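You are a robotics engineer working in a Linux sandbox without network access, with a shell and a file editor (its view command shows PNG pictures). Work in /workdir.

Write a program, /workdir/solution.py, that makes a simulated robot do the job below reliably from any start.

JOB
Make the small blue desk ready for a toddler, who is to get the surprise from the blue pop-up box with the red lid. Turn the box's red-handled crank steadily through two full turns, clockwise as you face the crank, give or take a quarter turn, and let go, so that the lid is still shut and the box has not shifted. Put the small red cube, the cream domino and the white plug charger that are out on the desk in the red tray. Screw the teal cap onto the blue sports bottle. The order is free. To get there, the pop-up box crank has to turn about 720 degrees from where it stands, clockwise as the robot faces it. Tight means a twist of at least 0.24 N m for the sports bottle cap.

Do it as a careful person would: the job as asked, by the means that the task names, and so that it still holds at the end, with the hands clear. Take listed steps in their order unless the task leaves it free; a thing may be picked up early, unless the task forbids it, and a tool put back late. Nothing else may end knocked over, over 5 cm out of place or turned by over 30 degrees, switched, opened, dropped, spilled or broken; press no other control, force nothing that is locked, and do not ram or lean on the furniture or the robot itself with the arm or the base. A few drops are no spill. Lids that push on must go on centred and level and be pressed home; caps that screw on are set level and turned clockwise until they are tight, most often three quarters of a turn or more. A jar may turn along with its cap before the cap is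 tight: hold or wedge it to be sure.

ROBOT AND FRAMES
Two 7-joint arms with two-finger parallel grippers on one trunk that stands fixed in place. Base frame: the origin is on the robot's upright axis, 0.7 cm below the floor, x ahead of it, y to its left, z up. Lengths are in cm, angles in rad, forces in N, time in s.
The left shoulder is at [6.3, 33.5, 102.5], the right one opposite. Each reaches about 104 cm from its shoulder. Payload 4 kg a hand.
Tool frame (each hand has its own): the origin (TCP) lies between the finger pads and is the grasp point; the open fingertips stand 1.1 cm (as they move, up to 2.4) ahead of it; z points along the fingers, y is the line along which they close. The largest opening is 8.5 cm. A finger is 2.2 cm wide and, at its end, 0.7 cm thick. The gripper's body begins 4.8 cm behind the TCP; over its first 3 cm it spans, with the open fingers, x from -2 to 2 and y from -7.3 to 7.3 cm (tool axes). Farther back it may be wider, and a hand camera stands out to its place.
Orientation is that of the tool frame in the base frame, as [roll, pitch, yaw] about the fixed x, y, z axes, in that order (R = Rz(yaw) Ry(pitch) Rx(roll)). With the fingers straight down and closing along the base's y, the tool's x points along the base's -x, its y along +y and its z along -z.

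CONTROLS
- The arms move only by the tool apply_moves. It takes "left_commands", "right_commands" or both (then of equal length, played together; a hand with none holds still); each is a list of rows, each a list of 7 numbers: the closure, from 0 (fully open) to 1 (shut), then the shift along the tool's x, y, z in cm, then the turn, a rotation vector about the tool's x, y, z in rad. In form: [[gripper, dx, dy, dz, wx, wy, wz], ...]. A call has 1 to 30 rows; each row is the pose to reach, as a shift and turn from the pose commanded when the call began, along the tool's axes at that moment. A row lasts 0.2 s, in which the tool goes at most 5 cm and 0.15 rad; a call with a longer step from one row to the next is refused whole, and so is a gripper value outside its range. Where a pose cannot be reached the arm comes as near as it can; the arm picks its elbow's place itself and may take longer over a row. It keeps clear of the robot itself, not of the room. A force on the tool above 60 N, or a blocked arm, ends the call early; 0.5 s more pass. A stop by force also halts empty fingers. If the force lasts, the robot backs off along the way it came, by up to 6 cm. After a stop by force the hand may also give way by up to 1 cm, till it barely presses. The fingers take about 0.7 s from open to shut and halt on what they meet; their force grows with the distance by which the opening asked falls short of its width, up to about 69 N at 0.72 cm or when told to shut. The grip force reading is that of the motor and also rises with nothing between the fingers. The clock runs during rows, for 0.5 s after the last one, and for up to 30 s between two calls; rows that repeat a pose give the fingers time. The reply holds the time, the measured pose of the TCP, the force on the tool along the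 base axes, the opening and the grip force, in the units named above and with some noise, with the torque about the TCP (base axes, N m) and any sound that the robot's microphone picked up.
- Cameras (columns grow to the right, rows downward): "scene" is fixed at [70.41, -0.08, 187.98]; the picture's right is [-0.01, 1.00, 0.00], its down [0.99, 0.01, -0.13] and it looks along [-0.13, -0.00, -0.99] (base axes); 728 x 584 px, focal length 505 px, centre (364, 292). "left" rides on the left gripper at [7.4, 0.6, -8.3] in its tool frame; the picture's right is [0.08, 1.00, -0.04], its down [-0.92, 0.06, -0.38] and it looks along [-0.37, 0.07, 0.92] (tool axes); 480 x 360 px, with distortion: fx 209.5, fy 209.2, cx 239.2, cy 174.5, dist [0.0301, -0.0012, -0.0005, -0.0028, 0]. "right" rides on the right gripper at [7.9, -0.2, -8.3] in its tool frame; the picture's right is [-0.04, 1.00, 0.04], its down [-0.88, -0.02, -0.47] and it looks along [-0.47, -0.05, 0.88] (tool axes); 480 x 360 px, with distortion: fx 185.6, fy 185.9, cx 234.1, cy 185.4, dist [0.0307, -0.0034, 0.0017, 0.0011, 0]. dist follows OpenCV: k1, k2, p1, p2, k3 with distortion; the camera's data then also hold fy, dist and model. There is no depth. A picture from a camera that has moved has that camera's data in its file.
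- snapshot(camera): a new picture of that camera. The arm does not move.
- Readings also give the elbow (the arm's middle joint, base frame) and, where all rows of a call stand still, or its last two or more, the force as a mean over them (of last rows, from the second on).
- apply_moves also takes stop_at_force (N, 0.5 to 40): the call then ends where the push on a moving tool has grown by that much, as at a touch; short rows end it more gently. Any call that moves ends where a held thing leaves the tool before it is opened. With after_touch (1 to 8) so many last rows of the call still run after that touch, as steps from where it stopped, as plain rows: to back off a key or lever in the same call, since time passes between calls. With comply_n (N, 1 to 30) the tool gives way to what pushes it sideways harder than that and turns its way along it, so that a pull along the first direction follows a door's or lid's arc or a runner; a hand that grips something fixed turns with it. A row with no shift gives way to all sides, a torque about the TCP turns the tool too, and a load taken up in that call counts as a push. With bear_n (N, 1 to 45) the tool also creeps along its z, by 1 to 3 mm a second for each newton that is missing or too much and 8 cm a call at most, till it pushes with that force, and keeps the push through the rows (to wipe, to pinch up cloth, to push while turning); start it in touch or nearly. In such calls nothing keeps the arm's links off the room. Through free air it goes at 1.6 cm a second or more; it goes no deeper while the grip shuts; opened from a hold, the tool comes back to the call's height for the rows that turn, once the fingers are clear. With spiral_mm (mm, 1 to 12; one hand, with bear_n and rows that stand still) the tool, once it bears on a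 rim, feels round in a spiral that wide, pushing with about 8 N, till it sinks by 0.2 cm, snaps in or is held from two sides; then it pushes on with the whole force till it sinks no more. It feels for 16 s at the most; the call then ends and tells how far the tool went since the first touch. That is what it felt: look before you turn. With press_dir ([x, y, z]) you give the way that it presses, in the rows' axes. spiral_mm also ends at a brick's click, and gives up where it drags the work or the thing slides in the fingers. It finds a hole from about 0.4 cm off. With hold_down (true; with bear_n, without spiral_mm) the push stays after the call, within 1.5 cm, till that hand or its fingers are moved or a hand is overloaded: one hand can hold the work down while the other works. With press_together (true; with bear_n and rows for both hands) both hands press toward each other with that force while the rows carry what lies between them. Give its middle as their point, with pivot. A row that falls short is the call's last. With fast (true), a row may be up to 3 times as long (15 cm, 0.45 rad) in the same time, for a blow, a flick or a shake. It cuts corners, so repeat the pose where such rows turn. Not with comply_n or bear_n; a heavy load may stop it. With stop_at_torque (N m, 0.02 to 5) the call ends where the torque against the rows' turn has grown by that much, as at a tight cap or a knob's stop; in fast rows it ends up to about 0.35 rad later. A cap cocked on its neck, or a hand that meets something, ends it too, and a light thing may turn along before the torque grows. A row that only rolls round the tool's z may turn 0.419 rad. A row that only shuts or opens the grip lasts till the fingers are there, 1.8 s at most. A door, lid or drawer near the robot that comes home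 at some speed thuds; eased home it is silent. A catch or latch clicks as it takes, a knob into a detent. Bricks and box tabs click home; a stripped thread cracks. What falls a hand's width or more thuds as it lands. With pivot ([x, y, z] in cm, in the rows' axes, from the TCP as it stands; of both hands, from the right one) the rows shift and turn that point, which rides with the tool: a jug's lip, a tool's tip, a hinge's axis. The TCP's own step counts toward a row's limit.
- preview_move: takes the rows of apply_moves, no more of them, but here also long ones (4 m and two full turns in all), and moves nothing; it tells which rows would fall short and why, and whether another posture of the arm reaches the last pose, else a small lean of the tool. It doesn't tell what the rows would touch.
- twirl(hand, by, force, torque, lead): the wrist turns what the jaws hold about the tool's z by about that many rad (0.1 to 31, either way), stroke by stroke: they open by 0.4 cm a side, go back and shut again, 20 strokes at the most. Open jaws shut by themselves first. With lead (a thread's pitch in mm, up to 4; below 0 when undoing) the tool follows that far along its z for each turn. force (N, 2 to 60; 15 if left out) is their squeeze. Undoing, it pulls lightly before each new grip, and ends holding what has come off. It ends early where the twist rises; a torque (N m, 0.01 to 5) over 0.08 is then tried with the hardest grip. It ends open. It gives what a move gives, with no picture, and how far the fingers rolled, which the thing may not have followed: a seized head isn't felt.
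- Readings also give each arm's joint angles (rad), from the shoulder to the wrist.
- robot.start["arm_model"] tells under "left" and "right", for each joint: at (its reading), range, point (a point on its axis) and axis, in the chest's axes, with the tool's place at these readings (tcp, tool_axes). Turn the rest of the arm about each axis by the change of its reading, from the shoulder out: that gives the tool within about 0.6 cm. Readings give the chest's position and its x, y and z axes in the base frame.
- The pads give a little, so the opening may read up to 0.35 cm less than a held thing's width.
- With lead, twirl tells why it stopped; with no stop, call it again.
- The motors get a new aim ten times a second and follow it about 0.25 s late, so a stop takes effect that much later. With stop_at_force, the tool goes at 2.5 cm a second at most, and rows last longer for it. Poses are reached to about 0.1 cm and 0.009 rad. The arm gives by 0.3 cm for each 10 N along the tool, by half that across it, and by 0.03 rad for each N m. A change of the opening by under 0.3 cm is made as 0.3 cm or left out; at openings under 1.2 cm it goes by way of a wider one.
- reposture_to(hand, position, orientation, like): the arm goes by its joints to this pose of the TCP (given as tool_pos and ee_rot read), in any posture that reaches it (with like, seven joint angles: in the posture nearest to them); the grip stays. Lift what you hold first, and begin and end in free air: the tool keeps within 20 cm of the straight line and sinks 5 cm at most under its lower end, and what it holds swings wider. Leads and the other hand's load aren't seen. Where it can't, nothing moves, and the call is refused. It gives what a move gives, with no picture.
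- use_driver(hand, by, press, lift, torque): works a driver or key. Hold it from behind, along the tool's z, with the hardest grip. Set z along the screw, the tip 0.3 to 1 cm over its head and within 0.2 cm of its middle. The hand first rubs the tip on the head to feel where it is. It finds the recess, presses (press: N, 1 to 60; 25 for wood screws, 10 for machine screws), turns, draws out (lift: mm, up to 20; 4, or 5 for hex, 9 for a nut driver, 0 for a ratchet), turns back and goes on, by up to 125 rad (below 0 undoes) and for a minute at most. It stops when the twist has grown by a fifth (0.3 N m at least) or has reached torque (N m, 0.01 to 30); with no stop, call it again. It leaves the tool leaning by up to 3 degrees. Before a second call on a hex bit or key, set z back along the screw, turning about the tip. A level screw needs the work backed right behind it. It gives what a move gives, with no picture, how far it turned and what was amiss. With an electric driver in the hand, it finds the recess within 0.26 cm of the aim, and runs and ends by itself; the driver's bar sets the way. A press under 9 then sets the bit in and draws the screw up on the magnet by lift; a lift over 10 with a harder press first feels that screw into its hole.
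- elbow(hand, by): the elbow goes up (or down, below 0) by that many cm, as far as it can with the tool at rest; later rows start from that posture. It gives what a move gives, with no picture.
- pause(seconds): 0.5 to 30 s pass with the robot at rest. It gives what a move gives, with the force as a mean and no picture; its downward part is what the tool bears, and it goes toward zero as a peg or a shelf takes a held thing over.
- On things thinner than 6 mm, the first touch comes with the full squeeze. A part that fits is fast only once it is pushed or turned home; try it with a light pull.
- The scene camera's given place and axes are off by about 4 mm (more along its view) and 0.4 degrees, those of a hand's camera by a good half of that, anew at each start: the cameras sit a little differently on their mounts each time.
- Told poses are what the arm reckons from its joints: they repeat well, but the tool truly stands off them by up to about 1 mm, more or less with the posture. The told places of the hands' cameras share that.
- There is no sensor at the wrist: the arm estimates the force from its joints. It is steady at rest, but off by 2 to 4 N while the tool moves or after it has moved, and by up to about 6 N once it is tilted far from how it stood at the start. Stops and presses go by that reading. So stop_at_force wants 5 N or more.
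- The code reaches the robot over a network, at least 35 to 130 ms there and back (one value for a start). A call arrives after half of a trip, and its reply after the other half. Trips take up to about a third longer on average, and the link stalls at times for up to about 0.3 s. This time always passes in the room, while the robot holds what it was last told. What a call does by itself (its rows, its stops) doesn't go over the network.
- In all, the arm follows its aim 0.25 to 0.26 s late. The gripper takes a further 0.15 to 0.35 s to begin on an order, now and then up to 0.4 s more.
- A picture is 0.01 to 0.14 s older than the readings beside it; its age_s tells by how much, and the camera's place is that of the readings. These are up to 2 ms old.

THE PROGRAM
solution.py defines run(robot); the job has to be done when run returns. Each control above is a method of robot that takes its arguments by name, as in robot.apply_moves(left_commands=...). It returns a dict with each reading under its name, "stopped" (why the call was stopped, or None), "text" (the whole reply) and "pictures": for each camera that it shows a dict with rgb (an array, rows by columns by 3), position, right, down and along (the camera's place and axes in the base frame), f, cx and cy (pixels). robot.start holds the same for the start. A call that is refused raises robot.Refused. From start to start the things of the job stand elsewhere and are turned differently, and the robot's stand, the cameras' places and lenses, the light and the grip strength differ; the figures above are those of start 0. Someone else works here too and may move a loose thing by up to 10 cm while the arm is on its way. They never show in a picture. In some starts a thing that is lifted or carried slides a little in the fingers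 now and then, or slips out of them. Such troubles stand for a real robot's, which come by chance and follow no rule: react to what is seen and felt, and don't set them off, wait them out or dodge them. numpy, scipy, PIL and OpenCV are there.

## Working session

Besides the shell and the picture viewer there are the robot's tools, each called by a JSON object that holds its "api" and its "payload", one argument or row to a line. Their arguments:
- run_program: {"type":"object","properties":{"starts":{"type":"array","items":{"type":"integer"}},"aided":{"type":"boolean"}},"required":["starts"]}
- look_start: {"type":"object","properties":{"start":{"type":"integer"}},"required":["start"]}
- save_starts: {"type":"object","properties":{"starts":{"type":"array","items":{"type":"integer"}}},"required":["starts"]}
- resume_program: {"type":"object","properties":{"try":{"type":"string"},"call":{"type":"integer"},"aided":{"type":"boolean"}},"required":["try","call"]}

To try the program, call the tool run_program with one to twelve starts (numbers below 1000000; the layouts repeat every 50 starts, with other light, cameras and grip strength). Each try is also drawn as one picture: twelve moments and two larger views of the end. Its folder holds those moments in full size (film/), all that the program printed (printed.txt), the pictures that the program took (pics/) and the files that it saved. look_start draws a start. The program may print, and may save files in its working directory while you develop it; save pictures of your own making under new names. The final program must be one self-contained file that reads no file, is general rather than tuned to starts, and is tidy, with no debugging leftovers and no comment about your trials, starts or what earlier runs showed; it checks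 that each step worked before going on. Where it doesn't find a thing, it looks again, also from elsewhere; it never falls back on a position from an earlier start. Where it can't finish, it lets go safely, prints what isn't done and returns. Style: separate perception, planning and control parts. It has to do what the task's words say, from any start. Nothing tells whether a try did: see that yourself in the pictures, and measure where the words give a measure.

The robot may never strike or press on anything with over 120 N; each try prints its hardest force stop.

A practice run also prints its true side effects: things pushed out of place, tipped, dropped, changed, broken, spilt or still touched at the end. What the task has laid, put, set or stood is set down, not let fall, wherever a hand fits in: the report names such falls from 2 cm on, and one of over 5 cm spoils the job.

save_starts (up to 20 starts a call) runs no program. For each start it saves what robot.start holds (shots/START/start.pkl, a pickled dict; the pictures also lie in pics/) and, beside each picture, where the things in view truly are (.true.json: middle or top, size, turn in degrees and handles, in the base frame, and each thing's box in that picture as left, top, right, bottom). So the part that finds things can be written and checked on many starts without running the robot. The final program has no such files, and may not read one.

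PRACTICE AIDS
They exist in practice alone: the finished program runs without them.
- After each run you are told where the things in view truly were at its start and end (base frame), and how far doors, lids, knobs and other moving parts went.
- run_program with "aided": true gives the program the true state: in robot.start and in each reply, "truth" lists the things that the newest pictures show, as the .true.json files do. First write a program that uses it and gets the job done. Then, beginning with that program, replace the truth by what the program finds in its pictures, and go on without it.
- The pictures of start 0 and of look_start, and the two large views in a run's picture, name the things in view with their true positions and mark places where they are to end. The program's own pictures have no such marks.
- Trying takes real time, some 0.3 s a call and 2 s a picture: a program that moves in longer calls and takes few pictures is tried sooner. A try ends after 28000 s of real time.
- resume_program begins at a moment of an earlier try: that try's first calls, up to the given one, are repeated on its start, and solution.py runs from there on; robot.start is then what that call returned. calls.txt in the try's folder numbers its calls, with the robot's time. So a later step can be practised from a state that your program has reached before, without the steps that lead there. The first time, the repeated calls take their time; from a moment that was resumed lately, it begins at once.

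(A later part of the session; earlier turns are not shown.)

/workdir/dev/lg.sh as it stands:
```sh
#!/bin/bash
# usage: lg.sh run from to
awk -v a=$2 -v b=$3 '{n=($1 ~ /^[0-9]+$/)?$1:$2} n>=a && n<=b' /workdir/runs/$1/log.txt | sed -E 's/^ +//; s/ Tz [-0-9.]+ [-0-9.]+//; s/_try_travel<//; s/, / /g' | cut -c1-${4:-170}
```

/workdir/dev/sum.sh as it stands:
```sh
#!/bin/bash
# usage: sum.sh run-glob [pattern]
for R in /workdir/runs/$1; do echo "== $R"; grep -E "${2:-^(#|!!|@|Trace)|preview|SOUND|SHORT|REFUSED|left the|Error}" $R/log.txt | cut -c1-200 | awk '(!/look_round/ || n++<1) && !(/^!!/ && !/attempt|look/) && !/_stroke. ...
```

{"api": "run_program", "payload": {
  "starts": [114,115,113,106,102,103,108]
}}

```text
start 114: the program ran to its end; ended at 765 s after 428 calls; force stops 0; side effects: none; picture: runs/027_start114/film.png
truly, at the start (base frame, cm): pop-up box crank middle [48.8, -26.3, 76.6], turned to 0.0 degrees (shut 0.0, open 360.0); cube block middle [61.9, -16.6, 68.9], turned 88.0 degrees; domino tray middle [54.6, -10.2, 68.7], turned 92.0 degrees; domino middle [67.4, -3.6, 68.0], turned 176.0 degrees; domino tray top [54.6, -10.2, 68.0], turned 92.0 degrees; plug charger middle [67.4, 3.5, 68.7], turned -174.0 degrees; sports bottle middle [77.9, -50.7, 79.2], turned 78.0 degrees; pop-up box lid middle [57.2, -26.9, 80.1], turned to 0.5 degrees (shut 0.0, open 115.0); sports bottle cap middle [52.6, -45.6, 70.0], turned -96.0 degrees; pop-up box middle [57.2, -27.1, 73.7], turned 174.0 degrees
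truly, at the end (base frame, cm): pop-up box crank middle [49.0, -26.4, 76.6], turned to 724.4 degrees (shut 0.0, open 360.0); cube block middle [54.8, -14.6, 69.3], turned -179.0 degrees; domino tray middle [54.6, -10.2, 68.7], turned 92.0 degrees; domino middle [54.5, -6.0, 68.3], turned -178.0 degrees; domino tray top [54.6, -10.2, 68.0], turned 92.0 degrees; plug charger middle [54.8, -11.5, 69.0], turned -178.0 degrees; sports bottle middle [77.8, -50.9, 79.2], turned 76.0 degrees; pop-up box lid middle [57.4, -26.9, 80.0], turned to 0.0 degrees (shut 0.0, open 115.0)
truly, parts that move: pop-up box crank turns from 0 (shut) to 360 (open) degrees: 0 at the start, 0 to 724.4 on the way, 724.4 at the end; pop-up box lid turns from 0 (shut) to 115 (open) degrees: 0.5 at the start, 0 to 0.5 on the way, 0 at the end; small desk drawer slides from 0 (shut) to 280 (open) mm: 0 at the start, 0 to 0 on the way, 0 at the end; pop-up box frog slides from 0 (shut) to 93 (open) mm: 1 at the start, 1 to 1 on the way, 1 at the end
Setback in putting the cube in the tray: there is no way for the hands to do it.
Setback in putting the cube in the tray: the fingers met something beside the cube.
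Setback in putting the cube in the tray: the fingers met something beside the cube.
Setback in screwing the cap onto the bottle: the cap's thread didn't catch.
The desk is ready.

start 115: the program ran to its end; ended at 941 s after 544 calls; force stops 0; side effects: none; picture: runs/027_start115/film.png
truly, at the start (base frame, cm): pop-up box crank middle [52.6, -25.2, 84.9], turned to 0.0 degrees (shut 0.0, open 360.0); cube block middle [68.3, -35.1, 76.2], turned -167.0 degrees; domino tray middle [62.6, -0.4, 76.0], turned 130.0 degrees; domino middle [56.6, 15.9, 75.1], turned -72.0 degrees; domino tray top [62.6, -0.4, 75.1], turned 130.0 degrees; plug charger middle [66.6, 19.5, 75.9], turned -28.0 degrees; sports bottle middle [79.5, -32.3, 87.9], turned 57.0 degrees; pop-up box lid middle [62.1, -24.5, 88.7], turned to 0.5 degrees (shut 0.0, open 115.0)
truly, at the end (base frame, cm): pop-up box crank middle [52.8, -25.3, 84.9], turned to 723.8 degrees (shut 0.0, open 360.0); cube block middle [61.9, 0.9, 76.7], turned -154.0 degrees; domino tray middle [62.7, -0.4, 76.0], turned 130.0 degrees; domino middle [58.4, 4.7, 75.5], turned -140.0 degrees; domino tray top [62.7, -0.4, 75.1], turned 130.0 degrees; plug charger middle [65.7, -4.5, 76.3], turned 25.0 degrees; sports bottle middle [79.4, -32.6, 87.9], turned 58.0 degrees; pop-up box lid middle [62.3, -24.4, 88.7], turned to 0.1 degrees (shut 0.0, open 115.0); sports bottle cap middle [79.4, -32.4, 102.0], turned 105.0 degrees
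truly, parts that move: pop-up box crank turns from 0 (shut) to 360 (open) degrees: 0 at the start, 0 to 723.8 on the way, 723.8 at the end; pop-up box lid turns from 0 (shut) to 115 (open) degrees: 0.5 at the start, 0 to 0.5 on the way, 0.1 at the end; small desk drawer slides from 0 (shut) to 317 (open) mm: 0 at the start, 0 to 0 on the way, 0 at the end; pop-up box frog slides from 0 (shut) to 106 (open) mm: 1.2 at the start, 1.1 to 1.2 on the way, 1.2 at the end
Setback in screwing the cap onto the bottle: there is no clear way for the right hand.
Setback in screwing the cap onto the bottle: there is no clear way for the right hand.
Setback in screwing the cap onto the bottle: there is no clear way for the right hand.
The desk is ready.

start 113: the program ran to its end; ended at 596 s after 336 calls; force stops 0; side effects: none; picture: runs/027_start113/film.png
truly, at the start (base frame, cm): pop-up box crank middle [52.2, -30.1, 87.9], turned to 0.0 degrees (shut 0.0, open 360.0); cube block middle [74.6, -40.6, 79.2], turned 84.0 degrees; domino tray middle [71.2, 3.0, 78.9], turned -93.0 degrees; domino middle [62.0, -18.4, 78.0], turned 87.0 degrees; domino tray top [71.2, 3.0, 78.0], turned -93.0 degrees; plug charger middle [57.8, 14.4, 78.8], turned 111.0 degrees; sports bottle middle [88.5, -40.3, 91.3], turned 3.0 degrees; pop-up box lid middle [61.9, -30.2, 91.9], turned to 0.5 degrees (shut 0.0, open 115.0)
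truly, at the end (base frame, cm): pop-up box crank middle [52.3, -30.0, 87.9], turned to 718.7 degrees (shut 0.0, open 360.0); cube block middle [71.3, 3.6, 79.6], turned 87.0 degrees; domino tray middle [71.2, 3.5, 78.9], turned -93.0 degrees; domino middle [71.6, 8.4, 78.4], turned 177.0 degrees; domino tray top [71.2, 3.5, 78.0], turned -93.0 degrees; plug charger middle [70.9, -1.7, 79.3], turned 177.0 degrees; sports bottle middle [88.6, -40.3, 91.3], turned 2.0 degrees; pop-up box lid middle [61.9, -30.2, 91.8], turned to 0.0 degrees (shut 0.0, open 115.0); pop-up box middle [61.9, -30.4, 84.5], turned 178.0 degrees
truly, parts that move: pop-up box crank turns from 0 (shut) to 360 (open) degrees: 0 at the start, 0 to 718.7 on the way, 718.7 at the end; pop-up box lid turns from 0 (shut) to 115 (open) degrees: 0.5 at the start, 0 to 0.5 on the way, 0 at the end; small desk drawer slides from 0 (shut) to 322 (open) mm: 0 at the start, 0 to 0 on the way, 0 at the end; pop-up box frog slides from 0 (shut) to 107 (open) mm: 1.1 at the start, 1.1 to 1.1 on the way, 1.1 at the end
Setback in putting the bottle back: the bottle slid in the fingers.
The desk is ready.

start 106: the program ran to its end; ended at 517 s after 296 calls; force stops 0; side effects: none; picture: runs/027_start106/film.png
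truly, at the start (base frame, cm): pop-up box crank middle [55.7, 12.4, 76.0], turned to 0.0 degrees (shut 0.0, open 360.0); cube block middle [77.8, 19.9, 68.3], turned 28.0 degrees; domino tray middle [63.3, 37.7, 68.1], turned 136.0 degrees; domino middle [66.8, 47.1, 67.3], turned -9.0 degrees; domino tray top [63.3, 37.7, 67.3], turned 136.0 degrees; plug charger middle [53.9, 47.2, 68.0], turned 55.0 degrees; sports bottle middle [84.7, -10.4, 78.7], turned 171.0 degrees; pop-up box lid middle [64.1, 13.3, 79.4], turned to 0.5 degrees (shut 0.0, open 115.0); sports bottle cap middle [62.9, -5.9, 69.4], turned -85.0 degrees; pop-up box middle [64.1, 13.1, 73.0], turned -175.0 degrees
truly, at the end (base frame, cm): pop-up box crank middle [55.8, 12.2, 76.0], turned to 723.2 degrees (shut 0.0, open 360.0); cube block middle [63.2, 37.8, 68.6], turned -44.0 degrees; domino tray middle [63.3, 37.7, 68.1], turned 136.0 degrees; domino middle [60.4, 40.7, 67.7], turned 46.0 degrees; domino tray top [63.3, 37.7, 67.3], turned 136.0 degrees; plug charger middle [66.4, 34.8, 68.4], turned 46.0 degrees; sports bottle middle [84.7, -10.4, 78.7], turned 170.0 degrees
truly, parts that move: pop-up box crank turns from 0 (shut) to 360 (open) degrees: 0 at the start, 0 to 723.2 on the way, 723.2 at the end; pop-up box lid turns from 0 (shut) to 115 (open) degrees: 0.5 at the start, -0 to 0.5 on the way, 0.1 at the end; small desk drawer slides from 0 (shut) to 280 (open) mm: 0 at the start, 0 to 0 on the way, 0 at the end; pop-up box frog slides from 0 (shut) to 93 (open) mm: 1.1 at the start, 1 to 1.1 on the way, 1.1 at the end
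The desk is ready.

start 102: the program ran to its end; ended at 615 s after 346 calls; force stops 0; side effects: none; picture: runs/027_start102/film.png
truly, at the start (base frame, cm): pop-up box crank middle [49.1, -21.7, 85.7], turned to 0.0 degrees (shut 0.0, open 360.0); cube block middle [73.4, -4.1, 77.1], turned -28.0 degrees; domino tray middle [56.1, 7.6, 76.9], turned 80.0 degrees; domino middle [66.6, 14.0, 76.0], turned 6.0 degrees; domino tray top [56.1, 7.6, 76.0], turned 80.0 degrees; plug charger middle [63.9, -9.2, 76.8], turned 175.0 degrees; sports bottle middle [65.3, -52.4, 88.0], turned 176.0 degrees; pop-up box lid middle [58.5, -22.3, 89.5], turned to 0.5 degrees (shut 0.0, open 115.0); pop-up box middle [58.5, -22.5, 82.4], turned 175.0 degrees
truly, at the end (base frame, cm): pop-up box crank middle [49.2, -21.9, 85.7], turned to 726.9 degrees (shut 0.0, open 360.0); cube block middle [55.7, 8.1, 77.6], turned -10.0 degrees; domino tray middle [56.1, 7.6, 76.9], turned 80.0 degrees; domino middle [56.9, 13.2, 76.4], turned -9.0 degrees; domino tray top [56.1, 7.6, 76.0], turned 80.0 degrees; plug charger middle [55.3, 3.3, 77.3], turned 170.0 degrees; sports bottle middle [65.3, -52.3, 88.0], turned 176.0 degrees; sports bottle cap middle [65.3, -52.1, 101.3], turned 74.0 degrees; pop-up box lid middle [58.6, -22.2, 89.5], turned to 0.0 degrees (shut 0.0, open 115.0)
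truly, parts that move: pop-up box crank turns from 0 (shut) to 360 (open) degrees: 0 at the start, 0 to 726.9 on the way, 726.9 at the end; pop-up box lid turns from 0 (shut) to 115 (open) degrees: 0.5 at the start, 0 to 0.5 on the way, 0 at the end; small desk drawer slides from 0 (shut) to 314 (open) mm: 0 at the start, 0 to 0 on the way, 0 at the end; pop-up box frog slides from 0 (shut) to 105 (open) mm: 1.1 at the start, 1.1 to 1.1 on the way, 1.1 at the end
Setback in screwing the cap onto the bottle: the bottle slid in the fingers.
The desk is ready.

start 103: the program ran to its end; ended at 756 s after 409 calls; force stops 0; side effects: none; picture: runs/027_start103/film.png
truly, at the start (base frame, cm): pop-up box crank middle [46.8, -0.9, 77.7], turned to 0.0 degrees (shut 0.0, open 360.0); cube block middle [58.5, 9.4, 69.8], turned 169.0 degrees; domino tray middle [53.8, 24.7, 69.6], turned 151.0 degrees; domino middle [53.9, 13.5, 68.8], turned 91.0 degrees; domino tray top [53.8, 24.7, 68.8], turned 151.0 degrees; plug charger middle [58.9, 37.5, 69.5], turned -97.0 degrees; sports bottle middle [84.1, -25.2, 80.2], turned 74.0 degrees; pop-up box lid middle [55.4, -1.5, 81.2], turned to 0.5 degrees (shut 0.0, open 115.0); sports bottle cap middle [50.8, -20.7, 70.9], turned -95.0 degrees; pop-up box middle [55.4, -1.6, 74.6], turned 175.0 degrees
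truly, at the end (base frame, cm): pop-up box crank middle [46.8, -1.5, 77.6], turned to 735.0 degrees (shut 0.0, open 360.0); cube block middle [53.1, 24.9, 70.2], turned 62.0 degrees; domino tray middle [53.8, 24.7, 69.6], turned 151.0 degrees; domino middle [50.2, 26.7, 69.1], turned 61.0 degrees; domino tray top [53.8, 24.7, 68.8], turned 151.0 degrees; plug charger middle [57.7, 22.4, 69.9], turned -119.0 degrees; sports bottle middle [84.5, -25.5, 80.2], turned 73.0 degrees
truly, parts that move: pop-up box crank turns from 0 (shut) to 360 (open) degrees: 0 at the start, 0 to 735 on the way, 735 at the end; pop-up box lid turns from 0 (shut) to 115 (open) degrees: 0.5 at the start, 0 to 0.5 on the way, 0 at the end; small desk drawer slides from 0 (shut) to 287 (open) mm: 0 at the start, 0 to 0 on the way, 0 at the end; pop-up box frog slides from 0 (shut) to 96 (open) mm: 1 at the start, 1 to 1 on the way, 1 at the end
Setback in screwing the cap onto the bottle: the bottle slid in the fingers.
Setback in screwing the cap onto the bottle: the bottle slid in the fingers.
Setback in screwing the cap onto the bottle: the right hand lost what it held.
The desk is ready.

start 108: the program ran to its end; ended at 604 s after 340 calls; force stops 0; side effects: none; picture: runs/027_start108/film.png
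truly, at the start (base frame, cm): pop-up box crank middle [48.9, -19.7, 86.9], turned to 0.0 degrees (shut 0.0, open 360.0); cube block middle [61.8, -3.6, 78.2], turned 5.0 degrees; domino tray middle [78.2, -8.7, 77.9], turned 151.0 degrees; domino middle [66.3, 18.1, 77.0], turned -115.0 degrees; domino tray top [78.2, -8.7, 77.0], turned 151.0 degrees; plug charger middle [58.2, 18.7, 77.9], turned 104.0 degrees; sports bottle middle [87.5, -45.0, 90.3], turned -44.0 degrees; pop-up box lid middle [58.6, -19.4, 90.9], turned to 0.5 degrees (shut 0.0, open 115.0)
truly, at the end (base frame, cm): pop-up box crank middle [48.9, -19.6, 86.9], turned to 723.4 degrees (shut 0.0, open 360.0); cube block middle [77.7, -8.2, 78.6], turned 61.0 degrees; domino tray middle [78.2, -8.6, 77.9], turned 150.0 degrees; domino middle [72.3, -5.3, 77.4], turned -120.0 degrees; domino tray top [78.2, -8.6, 77.0], turned 150.0 degrees; plug charger middle [82.6, -11.0, 78.3], turned 46.0 degrees; sports bottle middle [87.4, -45.0, 90.3], turned -53.0 degrees; pop-up box lid middle [58.5, -19.4, 90.8], turned to 0.1 degrees (shut 0.0, open 115.0); pop-up box middle [58.5, -19.6, 83.5], turned 179.0 degrees
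truly, parts that move: pop-up box crank turns from 0 (shut) to 360 (open) degrees: 0 at the start, 0 to 723.4 on the way, 723.4 at the end; pop-up box lid turns from 0 (shut) to 115 (open) degrees: 0.5 at the start, 0 to 0.5 on the way, 0.1 at the end; small desk drawer slides from 0 (shut) to 321 (open) mm: 0 at the start, 0 to 0 on the way, 0 at the end; pop-up box frog slides from 0 (shut) to 107 (open) mm: 1.2 at the start, 1.1 to 1.2 on the way, 1.2 at the end
Setback in putting the domino in the tray: the domino isn't where it was.
Setback in screwing the cap onto the bottle: the bottle slid in the fingers.
The desk is ready.
```

```bash
cd /workdir && for r in runs/027*; do echo $r; grep -E "corr|slid|lost" $r/log.txt | awk '{printf "%s:%s%s ", $2, $3, $4}'; echo; done; cat dev/ev.sh; dev/ev.sh '027_start11[45]'
```

```text
runs/027_start102
98:corr0.90 100:corr-0.15 103:carry_tothe 103:attemptthe 121:corr0.97 123:corr0.93 125:corr0.92 127:corr0.91 129:corr0.88 131:corr0.87 133:corr0.75 284:corr0.92 286:corr0.89 288:corr0.88 290:corr0.86 292:corr0.83 294:corr0.82 296:corr0.77 298:corr0.71 300:corr0.68 
runs/027_start103
94:corr-0.10 97:carry_tothe 97:attemptthe 115:corr0.98 117:corr-0.12 120:carry_tothe 120:attemptthe 153:attemptthe 175:corr0.97 177:corr0.97 179:corr0.96 239:corr0.97 241:corr0.96 243:corr0.94 396:corr0.97 398:corr0.97 400:corr0.93 
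runs/027_start106
98:corr0.96 100:corr0.98 102:corr0.94 245:corr0.94 247:corr0.91 249:corr0.90 
runs/027_start108
110:corr0.44 112:corr0.40 115:carry_tothe 115:attemptthe 133:corr0.89 135:corr0.86 137:corr0.85 287:corr0.90 289:corr0.87 291:corr0.80 293:corr0.83 295:corr0.75 
runs/027_start113
102:corr0.99 104:corr0.99 106:corr0.98 108:corr0.98 110:corr0.95 258:corr-0.00 261:carry_tothe 261:attemptthe 279:corr0.97 281:corr0.95 283:corr0.92 285:corr0.87 
runs/027_start114
112:corr0.96 114:corr0.96 116:corr0.93 118:corr0.93 120:corr0.92 122:corr0.95 124:corr0.92 343:corr0.99 345:corr0.98 347:corr0.98 349:corr0.96 351:corr0.96 353:corr0.94 355:corr0.93 
runs/027_start115
119:corr0.99 121:corr0.48 123:corr0.47 314:corr0.98 316:corr0.94 318:corr0.92 376:corr0.98 378:corr0.95 380:corr0.95 382:corr0.95 529:corr0.97 531:corr0.95 533:corr0.95 535:corr0.91 
#!/bin/bash
/workdir/dev/sum.sh "$1" '^(!!|@|Trace)|^#.*_engage .*False|preview|SOUND|SHORT|REFUSED|left the|Error' | grep -vE "^@.*(frog|lid)" | awk '{if($1=="@"){s=$0; sub(/.*\[/,"",s); sub(/\].*/,"",s); split(s,v," "); if(v[1]^2+v[2]^2+v[3]^2<0.15 && $0!~/box/) next} print}' | cut -c1-150
== /workdir/runs/027_start114
!! 60 attempt there is no way for the hands to do it
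!! 78 attempt the fingers met something beside the cube
!! 92 attempt the fingers met something beside the cube
# 165 _engage False cap - bot -
# 181 _engage False cap - bot -
!! 193 attempt the cap's thread didn't catch
== /workdir/runs/027_start115
    150 preview right hand would fall short: row 4 (row 4: joint 7 at its end (1 is at the shoulder); short by 0.0 cm and 0.087 rad; another posture o
    160 reposture_to REFUSED it found no way there; nothing moved
!! 179 attempt there is no clear way for the right hand
    208 preview right hand would fall short: row 4 (row 4: joint 7 at its end (1 is at the shoulder); short by 0.0 cm and 0.087 rad; another posture o
    218 reposture_to REFUSED it found no way there; nothing moved
!! 237 attempt there is no clear way for the right hand
    265 preview right hand would fall short: row 4 (row 4: joint 7 at its end (1 is at the shoulder); short by 0.0 cm and 0.087 rad; another posture o
    275 reposture_to REFUSED it found no way there; nothing moved
!! 294 attempt there is no clear way for the right hand
```

```bash
cd /workdir && cat > /tmp/sl.py <<'E'
import pickle,sys,numpy as np,cv2
ims=[]
for a in sys.argv[2:]:
    r,n=a.split(':'); b,c,m=pickle.load(open(f'runs/{r}/slid{int(n):03d}.pkl','rb'))
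    row=[]
    for im in (b,c):
        im=np.ascontiguousarray(np.clip(im.astype(np.float32)*1.3,0,255).astype(np.uint8)[...,::-1])
        cs,_=cv2.findContours(m.astype(np.uint8),cv2.RETR_EXTERNAL,cv2.CHAIN_APPROX_SIMPLE); cv2.drawContours(im,cs,-1,(0,0,255),1)
        im=im[130:360,110:370].copy(); cv2.putText(im,a[-10:],(2,12),0,0.45,(0,255,255),1); row.append(im)
    ims.append(np.hstack(row))
while len(ims)%3: ims.append(ims[0]*0)
cv2.imwrite(sys.argv[1],np.vstack([np.hstack(ims[i:i+3]) for i in range(0,len(ims),3)]))
E
python3 /tmp/sl.py v/sl1.png 027_start102:100 027_start103:94 027_start103:117 027_start108:110 027_start108:112 027_start113:258 027_start115:121 027_start115:123 027_start102:300; dev/lg.sh 027_start108 100 140 200; dev/lg.sh 027_start115 112 182 220
```

```text
101 R move<travel<reach_round_bottle t 179.3 [78.67 -43.9 102.61] F [-1.4 0.0 -1.3] w 8.53 0.1 J -0.1 0.7 0.0 1.9 0.0 -0.9 -0.0 E 134 
102 snap right view<reach_round_bottle<reach_round_bottle<c
103 R move<reach_round_bottle<reach_round_bottle<c t 181.5 [81.26 -44.0 102.78] F [-1.2 -0.6 -1.9] w 8.53 0.0  
104 snap right view<reach_round_bottle<reach_round_bottle<c
105 R move<reach_round_bottle<reach_round_bottle<c t 184.1 [87.51 -45.2 102.77] F [-3.2 0.5 -1.0] w 8.53 0.1  
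# 105 reach_round az -8 tilt 80 2 
106 R grip<carry_to t 185.9 [87.49 -45.19 102.96] F [-2.7 0.4 0.5] w 5.74 67.0  
107 snap right view<_carry<carry_to
108 R move<settle<_carry<carry_to t 187.6 [87.52 -45.22 104.72] F [-1.3 0.4 -3.1] w 5.67 66.0  
109 R move<_carry<carry_to t 188.9 [86.73 -41.33 104.73] F [-1.5 -1.0 -2.9] w 5.67 65.3  
110 snap right view<_carry<carry_to
# 110 corr 0.44 -
111 R move<_carry<carry_to t 190.3 [86.13 -37.55 104.58] F [-0.6 -1.4 -1.8] w 5.67 65.4  
112 snap right view<_carry<carry_to
# 112 corr 0.40 -
113 R feel<carry_to t 192.9 [86.19 -37.61 102.91] F [-1.9 0.9 0.3] w 5.64 23.9  
114 R open_to<carry_to t 194.1 [86.18 -37.59 102.83] F [-1.4 0.5 -0.4] w 8.49 0.1  
115 R move<carry_to t 197.0 [78.38 -36.56 102.79] F [-2.0 -0.3 -1.0] w 8.49 0.0  
!! 115 carry_to the bottle slid in the fingers
!! 115 attempt the bottle slid in the fingers
117 R move<rest<stand_back t 199.2 [61.86 -38.82 118.64] F [-0.8 -0.2 -1.7] w 8.49 0.0 J 0.1 0.0 0.1 2.2 -0.2 -0.5 0.1 E 144 
118 R reposture<rest<stand_back t 205.2 [38.06 -37.53 116.95] F [-0.7 -0.3 -0.3] w 8.49 0.0 J -0.9 -0.3 0.1 2.1 -0.9 1.3 1.6 E 142 
119 snap scene view<look_round<stand_back
120 snap left view<look_round<stand_back
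121 snap right view<look_round<stand_back
# 121 look_round 5.5s ['charger' 'domino' 'cube'] tray True bottle True cap True capped False missing 0
122 R reposture<travel<reach_round_bottle<reach_ro t 222.9 [62.07 -38.83 118.59] F [-1.0 -1.7 -1.6] w 8.49 0.0 J -0.3 0.1 -0.1 2.2 0.2 -0.5 -0.2 E 144 
124 R move<travel<reach_round_bottle t 225.7 [77.06 -37.31 102.86] F [-1.0 0.4 -1.8] w 8.49 0.0 J -0.1 0.7 -0.1 2.0 -0.0 -0.9 0.1 E 135 
125 snap right view<reach_round_bottle<reach_round_bottle<c
126 R move<reach_round_bottle<reach_round_bottle<c t 228.1 [79.87 -37.26 102.79] F [-1.3 -0.3 -1.3] w 8.49 0.0  
127 snap right view<reach_round_bottle<reach_round_bottle<c
128 R move<reach_round_bottle<reach_round_bottle<c t 230.7 [86.23 -37.57 102.83] F [-1.9 1.1 -0.9] w 8.49 0.1  
# 128 reach_round az -3 tilt 80 2 
129 R grip<carry_to t 232.7 [86.18 -37.57 102.94] F [-2.5 0.8 0.5] w 5.74 65.9  
130 snap right view<_carry<carry_to
131 R move<settle<_carry<carry_to t 234.3 [86.18 -37.58 104.59] F [-1.1 0.4 -3.8] w 5.74 66.0  
132 R move<_carry<carry_to t 235.7 [85.42 -33.75 104.68] F [-0.7 -0.8 -3.0] w 5.74 65.5  
133 snap right view<_carry<carry_to
# 133 corr 0.89 -
134 R move<_carry<carry_to t 237.1 [84.8 -29.96 104.65] F [-0.9 0.0 -2.2] w 5.74 65.7  
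135 snap right view<_carry<carry_to
# 135 corr 0.86 -
136 R move<_carry<carry_to t 238.6 [84.08 -26.14 104.6] F [-1.1 -0.3 -2.4] w 5.74 65.4  
137 snap right view<_carry<carry_to
# 137 corr 0.85 -
138 R feel<carry_to t 241.0 [84.09 -26.06 102.94] F [-0.9 0.6 -0.2] w 5.74 65.5  
139 R open_to<carry_to t 242.3 [84.08 -26.07 102.91] F [-0.3 0.2 -0.9] w 8.53 0.1  
140 R move<carry_to t 244.7 [76.02 -25.56 102.95] F [-1.3 -0.1 -0.9] w 8.53 0.1  
112 R move<reach_round_bottle<reach_round_bottle<c t 224.2 [73.15 -32.4 99.83] F [-1.3 -1.8 0.8] w 8.5 0.1  
113 snap right view<reach_round_bottle<reach_round_bottle<c
114 R move<reach_round_bottle<reach_round_bottle<c t 226.9 [79.63 -32.25 99.91] F [-1.7 -2.8 -0.5] w 8.5 0.0  
# 114 reach_round az 0 tilt 80 2 
115 R grip<carry_to t 228.8 [79.6 -32.28 99.94] F [-1.6 -3.2 0.9] w 5.54 49.3  
116 snap right view<_carry<carry_to
117 R move<settle<_carry<carry_to t 230.4 [79.58 -32.28 101.7] F [-0.9 -1.5 -2.6] w 5.54 49.8  
118 R move<_carry<carry_to t 231.8 [81.17 -29.15 101.56] F [-1.1 -3.3 -2.2] w 5.54 49.7  
119 snap right view<_carry<carry_to
# 119 corr 0.99 -
120 R move<_carry<carry_to t 233.3 [82.88 -26.04 101.69] F [-1.3 -4.0 -2.9] w 5.5 47.4  
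121 snap right view<_carry<carry_to
# 121 corr 0.48 -
122 R move<_carry<carry_to t 234.8 [84.33 -22.92 101.61] F [-0.5 -4.7 -1.1] w 5.5 48.3  
123 snap right view<_carry<carry_to
# 123 corr 0.47 -
124 R feel<carry_to t 237.2 [84.36 -22.97 99.98] F [-0.8 -2.5 -0.4] w 5.5 48.3  
125 R open_to<carry_to t 238.6 [84.36 -22.97 99.98] F [-0.9 -2.0 0.9] w 8.5 0.1  
126 R move<carry_to t 240.8 [76.3 -23.1 100.07] F [0.5 -3.5 0.0] w 8.5 0.0  
128 R move<rest<carry_to t 242.8 [61.96 -20.22 116.58] F [-0.8 -3.0 -0.9] w 8.5 0.1 J 0.5 0.1 0.0 2.2 -0.7 -0.7 0.5 E 144 
129 R reposture<rest<carry_to t 249.3 [37.97 -41.05 116.96] F [-2.0 -2.5 0.2] w 8.5 0.1 J -1.1 -0.3 0.0 2.1 -0.9 1.3 1.6 E 142 
# 129 carry_to 0.5s cap - bot -
130 L reposture<travel<reach_round_bottle<reach_ro t 256.0 [61.98 19.69 116.67] F [-1.6 2.3 4.3] w 8.5 0.1 J -0.3 0.5 -0.0 1.8 1.5 -1.4 -0.8 E 139 
132 L move<travel<reach_round_bottle t 259.5 [79.92 -15.1 90.43] F [-1.1 2.2 4.4] w 8.5 0.1 J 0.3 1.3 -0.2 1.1 1.0 -0.9 -0.5 E 114 
133 snap left view<reach_round_bottle<reach_round_bottle<_
134 L move<reach_round_bottle<reach_round_bottle<_ t 261.0 [80.9 -17.24 90.5] F [-0.8 1.9 3.4] w 8.5 0.1  
135 snap left view<reach_round_bottle<reach_round_bottle<_
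136 L move<reach_round_bottle<reach_round_bottle<_ t 263.8 [84.23 -22.84 90.52] F [-1.4 2.1 4.8] w 8.5 0.1  
# 136 reach_round az -59 tilt 86 1 
137 L grip<_holding_bottle<__enter__<enter_context t 265.5 [84.24 -22.82 90.59] F [-2.0 2.3 4.2] w 7.33 49.5  
138 L pressing_down<__enter__<_holding_bottle<__en t 267.6 [84.29 -22.86 90.59] F [-1.8 2.4 12.1] w 7.33 49.7  
139 R reposture<travel<_pick_cap<_holding_cap t 274.7 [45.0 -50.28 124.64] F [-0.1 0.3 -1.5] w 8.5 0.1 J -0.2 -0.1 0.0 1.5 0.3 1.2 -0.6 E 144 
141 R move<travel<_pick_cap t 278.1 [57.12 -43.03 83.44] F [0.4 -0.7 0.6] w 8.5 0.0 J 0.3 0.6 0.3 2.1 1.5 0.2 -2.2 E 136 
142 snap right view<_pick_cap<_holding_cap<__enter__
143 R move<settle<_pick_cap t 279.0 [57.25 -43.25 83.46] F [0.4 0.2 0.6] w 8.5 0.0  
144 R feel<_pick_cap t 282.7 [59.82 -45.53 76.94] F [-0.3 0.4 0.5] w 8.5 0.1  
145 R grip<_pick_cap<_holding_cap t 284.4 [59.79 -45.53 76.98] F [-0.2 0.3 0.5] w 6.9 49.3  
# 145 _pick_cap (no truth)
146 R move<_holding_cap<__enter__<enter_context t 285.9 [59.78 -45.58 81.01] F [0.2 -0.5 -1.0] w 6.9 49.1  
148 R move<travel<_holding_cap t 289.3 [71.79 -22.57 104.86] F [-2.9 -2.0 -1.1] w 6.83 47.5 J 0.6 0.5 0.8 1.4 2.3 -0.8 -2.4 E 138 
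149 R raise_elbow<travel<_holding_cap< t 291.0 [71.79 -22.61 104.9] F [-2.4 -0.9 1.1] w 6.83 47.5 J 0.3 0.5 0.3 1.4 2.7 -0.7 -2.6 E 139 
150 preview right hand would fall short: row 4 (row 4: joint 7 at its end (1 is at the shoulder); short by 0.0 cm and 0.087 rad; another posture of the arm reaches the last pose)
151 preview right hand would fall short: row 6 (row 6: joint 7 at its end (1 is at the shoulder); short by 0.0 cm and 0.087 rad; another posture of the arm reaches the last pose)
152 preview right hand would fall short: row 5 (row 5: joint 7 at its end (1 is at the shoulder); short by 0.0 cm and 0.087 rad; another posture of the arm reaches the last pose)
153 preview right hand would fall short: row 5 (row 5: joint 7 at its end (1 is at the shoulder); short by 0.0 cm and 0.087 rad; another posture of the arm reaches the last pose)
154 preview right hand would fall short: row 7 (row 7: joint 7 at its end (1 is at the shoulder); short by 0.0 cm and 0.087 rad; another posture of the arm reaches the last pose)
155 preview right hand would fall short: row 7 (row 7: joint 7 at its end (1 is at the shoulder); short by 0.0 cm and 0.087 rad; another posture of the arm reaches the last pose)
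156 preview right hand would fall short: row 6 (row 6: joint 7 at its end (1 is at the shoulder); short by 0.0 cm and 0.087 rad; another posture of the arm reaches the last pose)
157 preview right hand would fall short: row 7 (row 7: joint 7 at its end (1 is at the shoulder); short by 0.0 cm and 0.087 rad; another posture of the arm reaches the last pose)
159 R move<travel<_aim_cap t 293.3 [62.03 -20.2 116.67] F [-2.7 -0.8 -1.2] w 6.83 47.1 J 0.8 0.2 0.9 1.4 2.7 -1.0 -2.7 E 143 
160 reposture_to REFUSED it found no way there; nothing moved
161 preview right hand would fall short: row 4 (row 4: joint 7 at its end (1 is at the shoulder); short by 0.0 cm and 0.087 rad; another posture of the arm reaches the last pose)
162 preview right hand would fall short: row 5 (row 5: joint 7 at its end (1 is at the shoulder); short by 0.0 cm and 0.087 rad; another posture of the arm reaches the last pose)
163 preview right hand would fall short: row 5 (row 5: joint 7 at its end (1 is at the shoulder); short by 0.0 cm and 0.087 rad; another posture of the arm reaches the last pose)
164 preview right hand would fall short: row 5 (row 5: joint 7 at its end (1 is at the shoulder); short by 0.0 cm and 0.087 rad; another posture of the arm reaches the last pose)
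165 preview right hand would fall short: row 5 (row 5: joint 7 at its end (1 is at the shoulder); short by 0.0 cm and 0.087 rad; another posture of the arm reaches the last pose)
166 preview right hand would fall short: row 6 (row 6: joint 7 at its end (1 is at the shoulder); short by 0.0 cm and 0.087 rad; another posture of the arm reaches the last pose)
167 preview right hand would fall short: row 7 (row 7: joint 7 at its end (1 is at the shoulder); short by 0.0 cm and 0.087 rad; another posture of the arm reaches the last pose)
168 preview right hand would fall short: row 7 (row 7: joint 7 at its end (1 is at the shoulder); short by 0.0 cm and 0.087 rad; another posture of the arm reaches the last pose)
!! 168 _aim_cap there is no clear way for the right hand
169 R move<carrying<__exit__<_holding_cap t 294.9 [61.99 -20.27 118.72] F [-1.9 -1.6 -1.1] w 6.83 47.3  
171 R move<travel<carrying t 299.9 [59.73 -45.48 78.97] F [1.3 2.1 0.8] w 6.83 46.9 J 0.2 0.8 0.3 2.0 1.9 0.3 -2.6 E 132 
172 R feel<_lower_load<carrying t 301.2 [59.69 -45.5 77.0] F [1.0 -0.8 2.3] w 6.83 47.1  
173 R open_to<_lower_load<carrying<__exit__ t 302.4 [59.67 -45.49 77.02] F [0.7 -0.3 0.7] w 8.31 0.0  
174 L pressing_down<__exit__<_holding_bottle<__exi t 303.4 [84.19 -22.85 90.66] F [-0.6 1.9 2.3] w 7.33 49.5  
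175 L open_to<_holding_bottle<__exit__<__exit__ t 304.6 [84.2 -22.87 90.9] F [-0.6 1.2 5.2] w 8.5 0.0  
176 L move<_holding_bottle<__exit__<__exit__ t 306.9 [79.71 -15.02 90.9] F [-0.7 1.2 3.8] w 8.5 0.1  
178 L move<rest<_holding_bottle t 310.4 [61.91 19.71 116.59] F [-1.2 1.4 4.6] w 8.5 0.0 J -0.4 0.5 -0.1 1.8 1.5 -1.3 -0.8 E 139 
179 L reposture<rest<_holding_bottle<__exit__<__ex t 317.1 [37.96 18.92 117.04] F [-0.3 -0.1 0.5] w 8.5 0.1 J 0.2 -0.5 0.0 2.2 -0.5 0.7 0.7 E 139 
!! 179 attempt there is no clear way for the right hand
180 R move<rest<stand_back t 318.5 [57.17 -43.18 81.84] F [0.7 -0.4 -0.4] w 8.31 0.1  
182 R move<rest<stand_back t 322.1 [45.05 -50.28 124.71] F [-0.1 0.3 0.2] w 8.31 0.1 J -0.3 -0.1 -0.1 1.5 0.3 1.2 -0.6 E 144 
```

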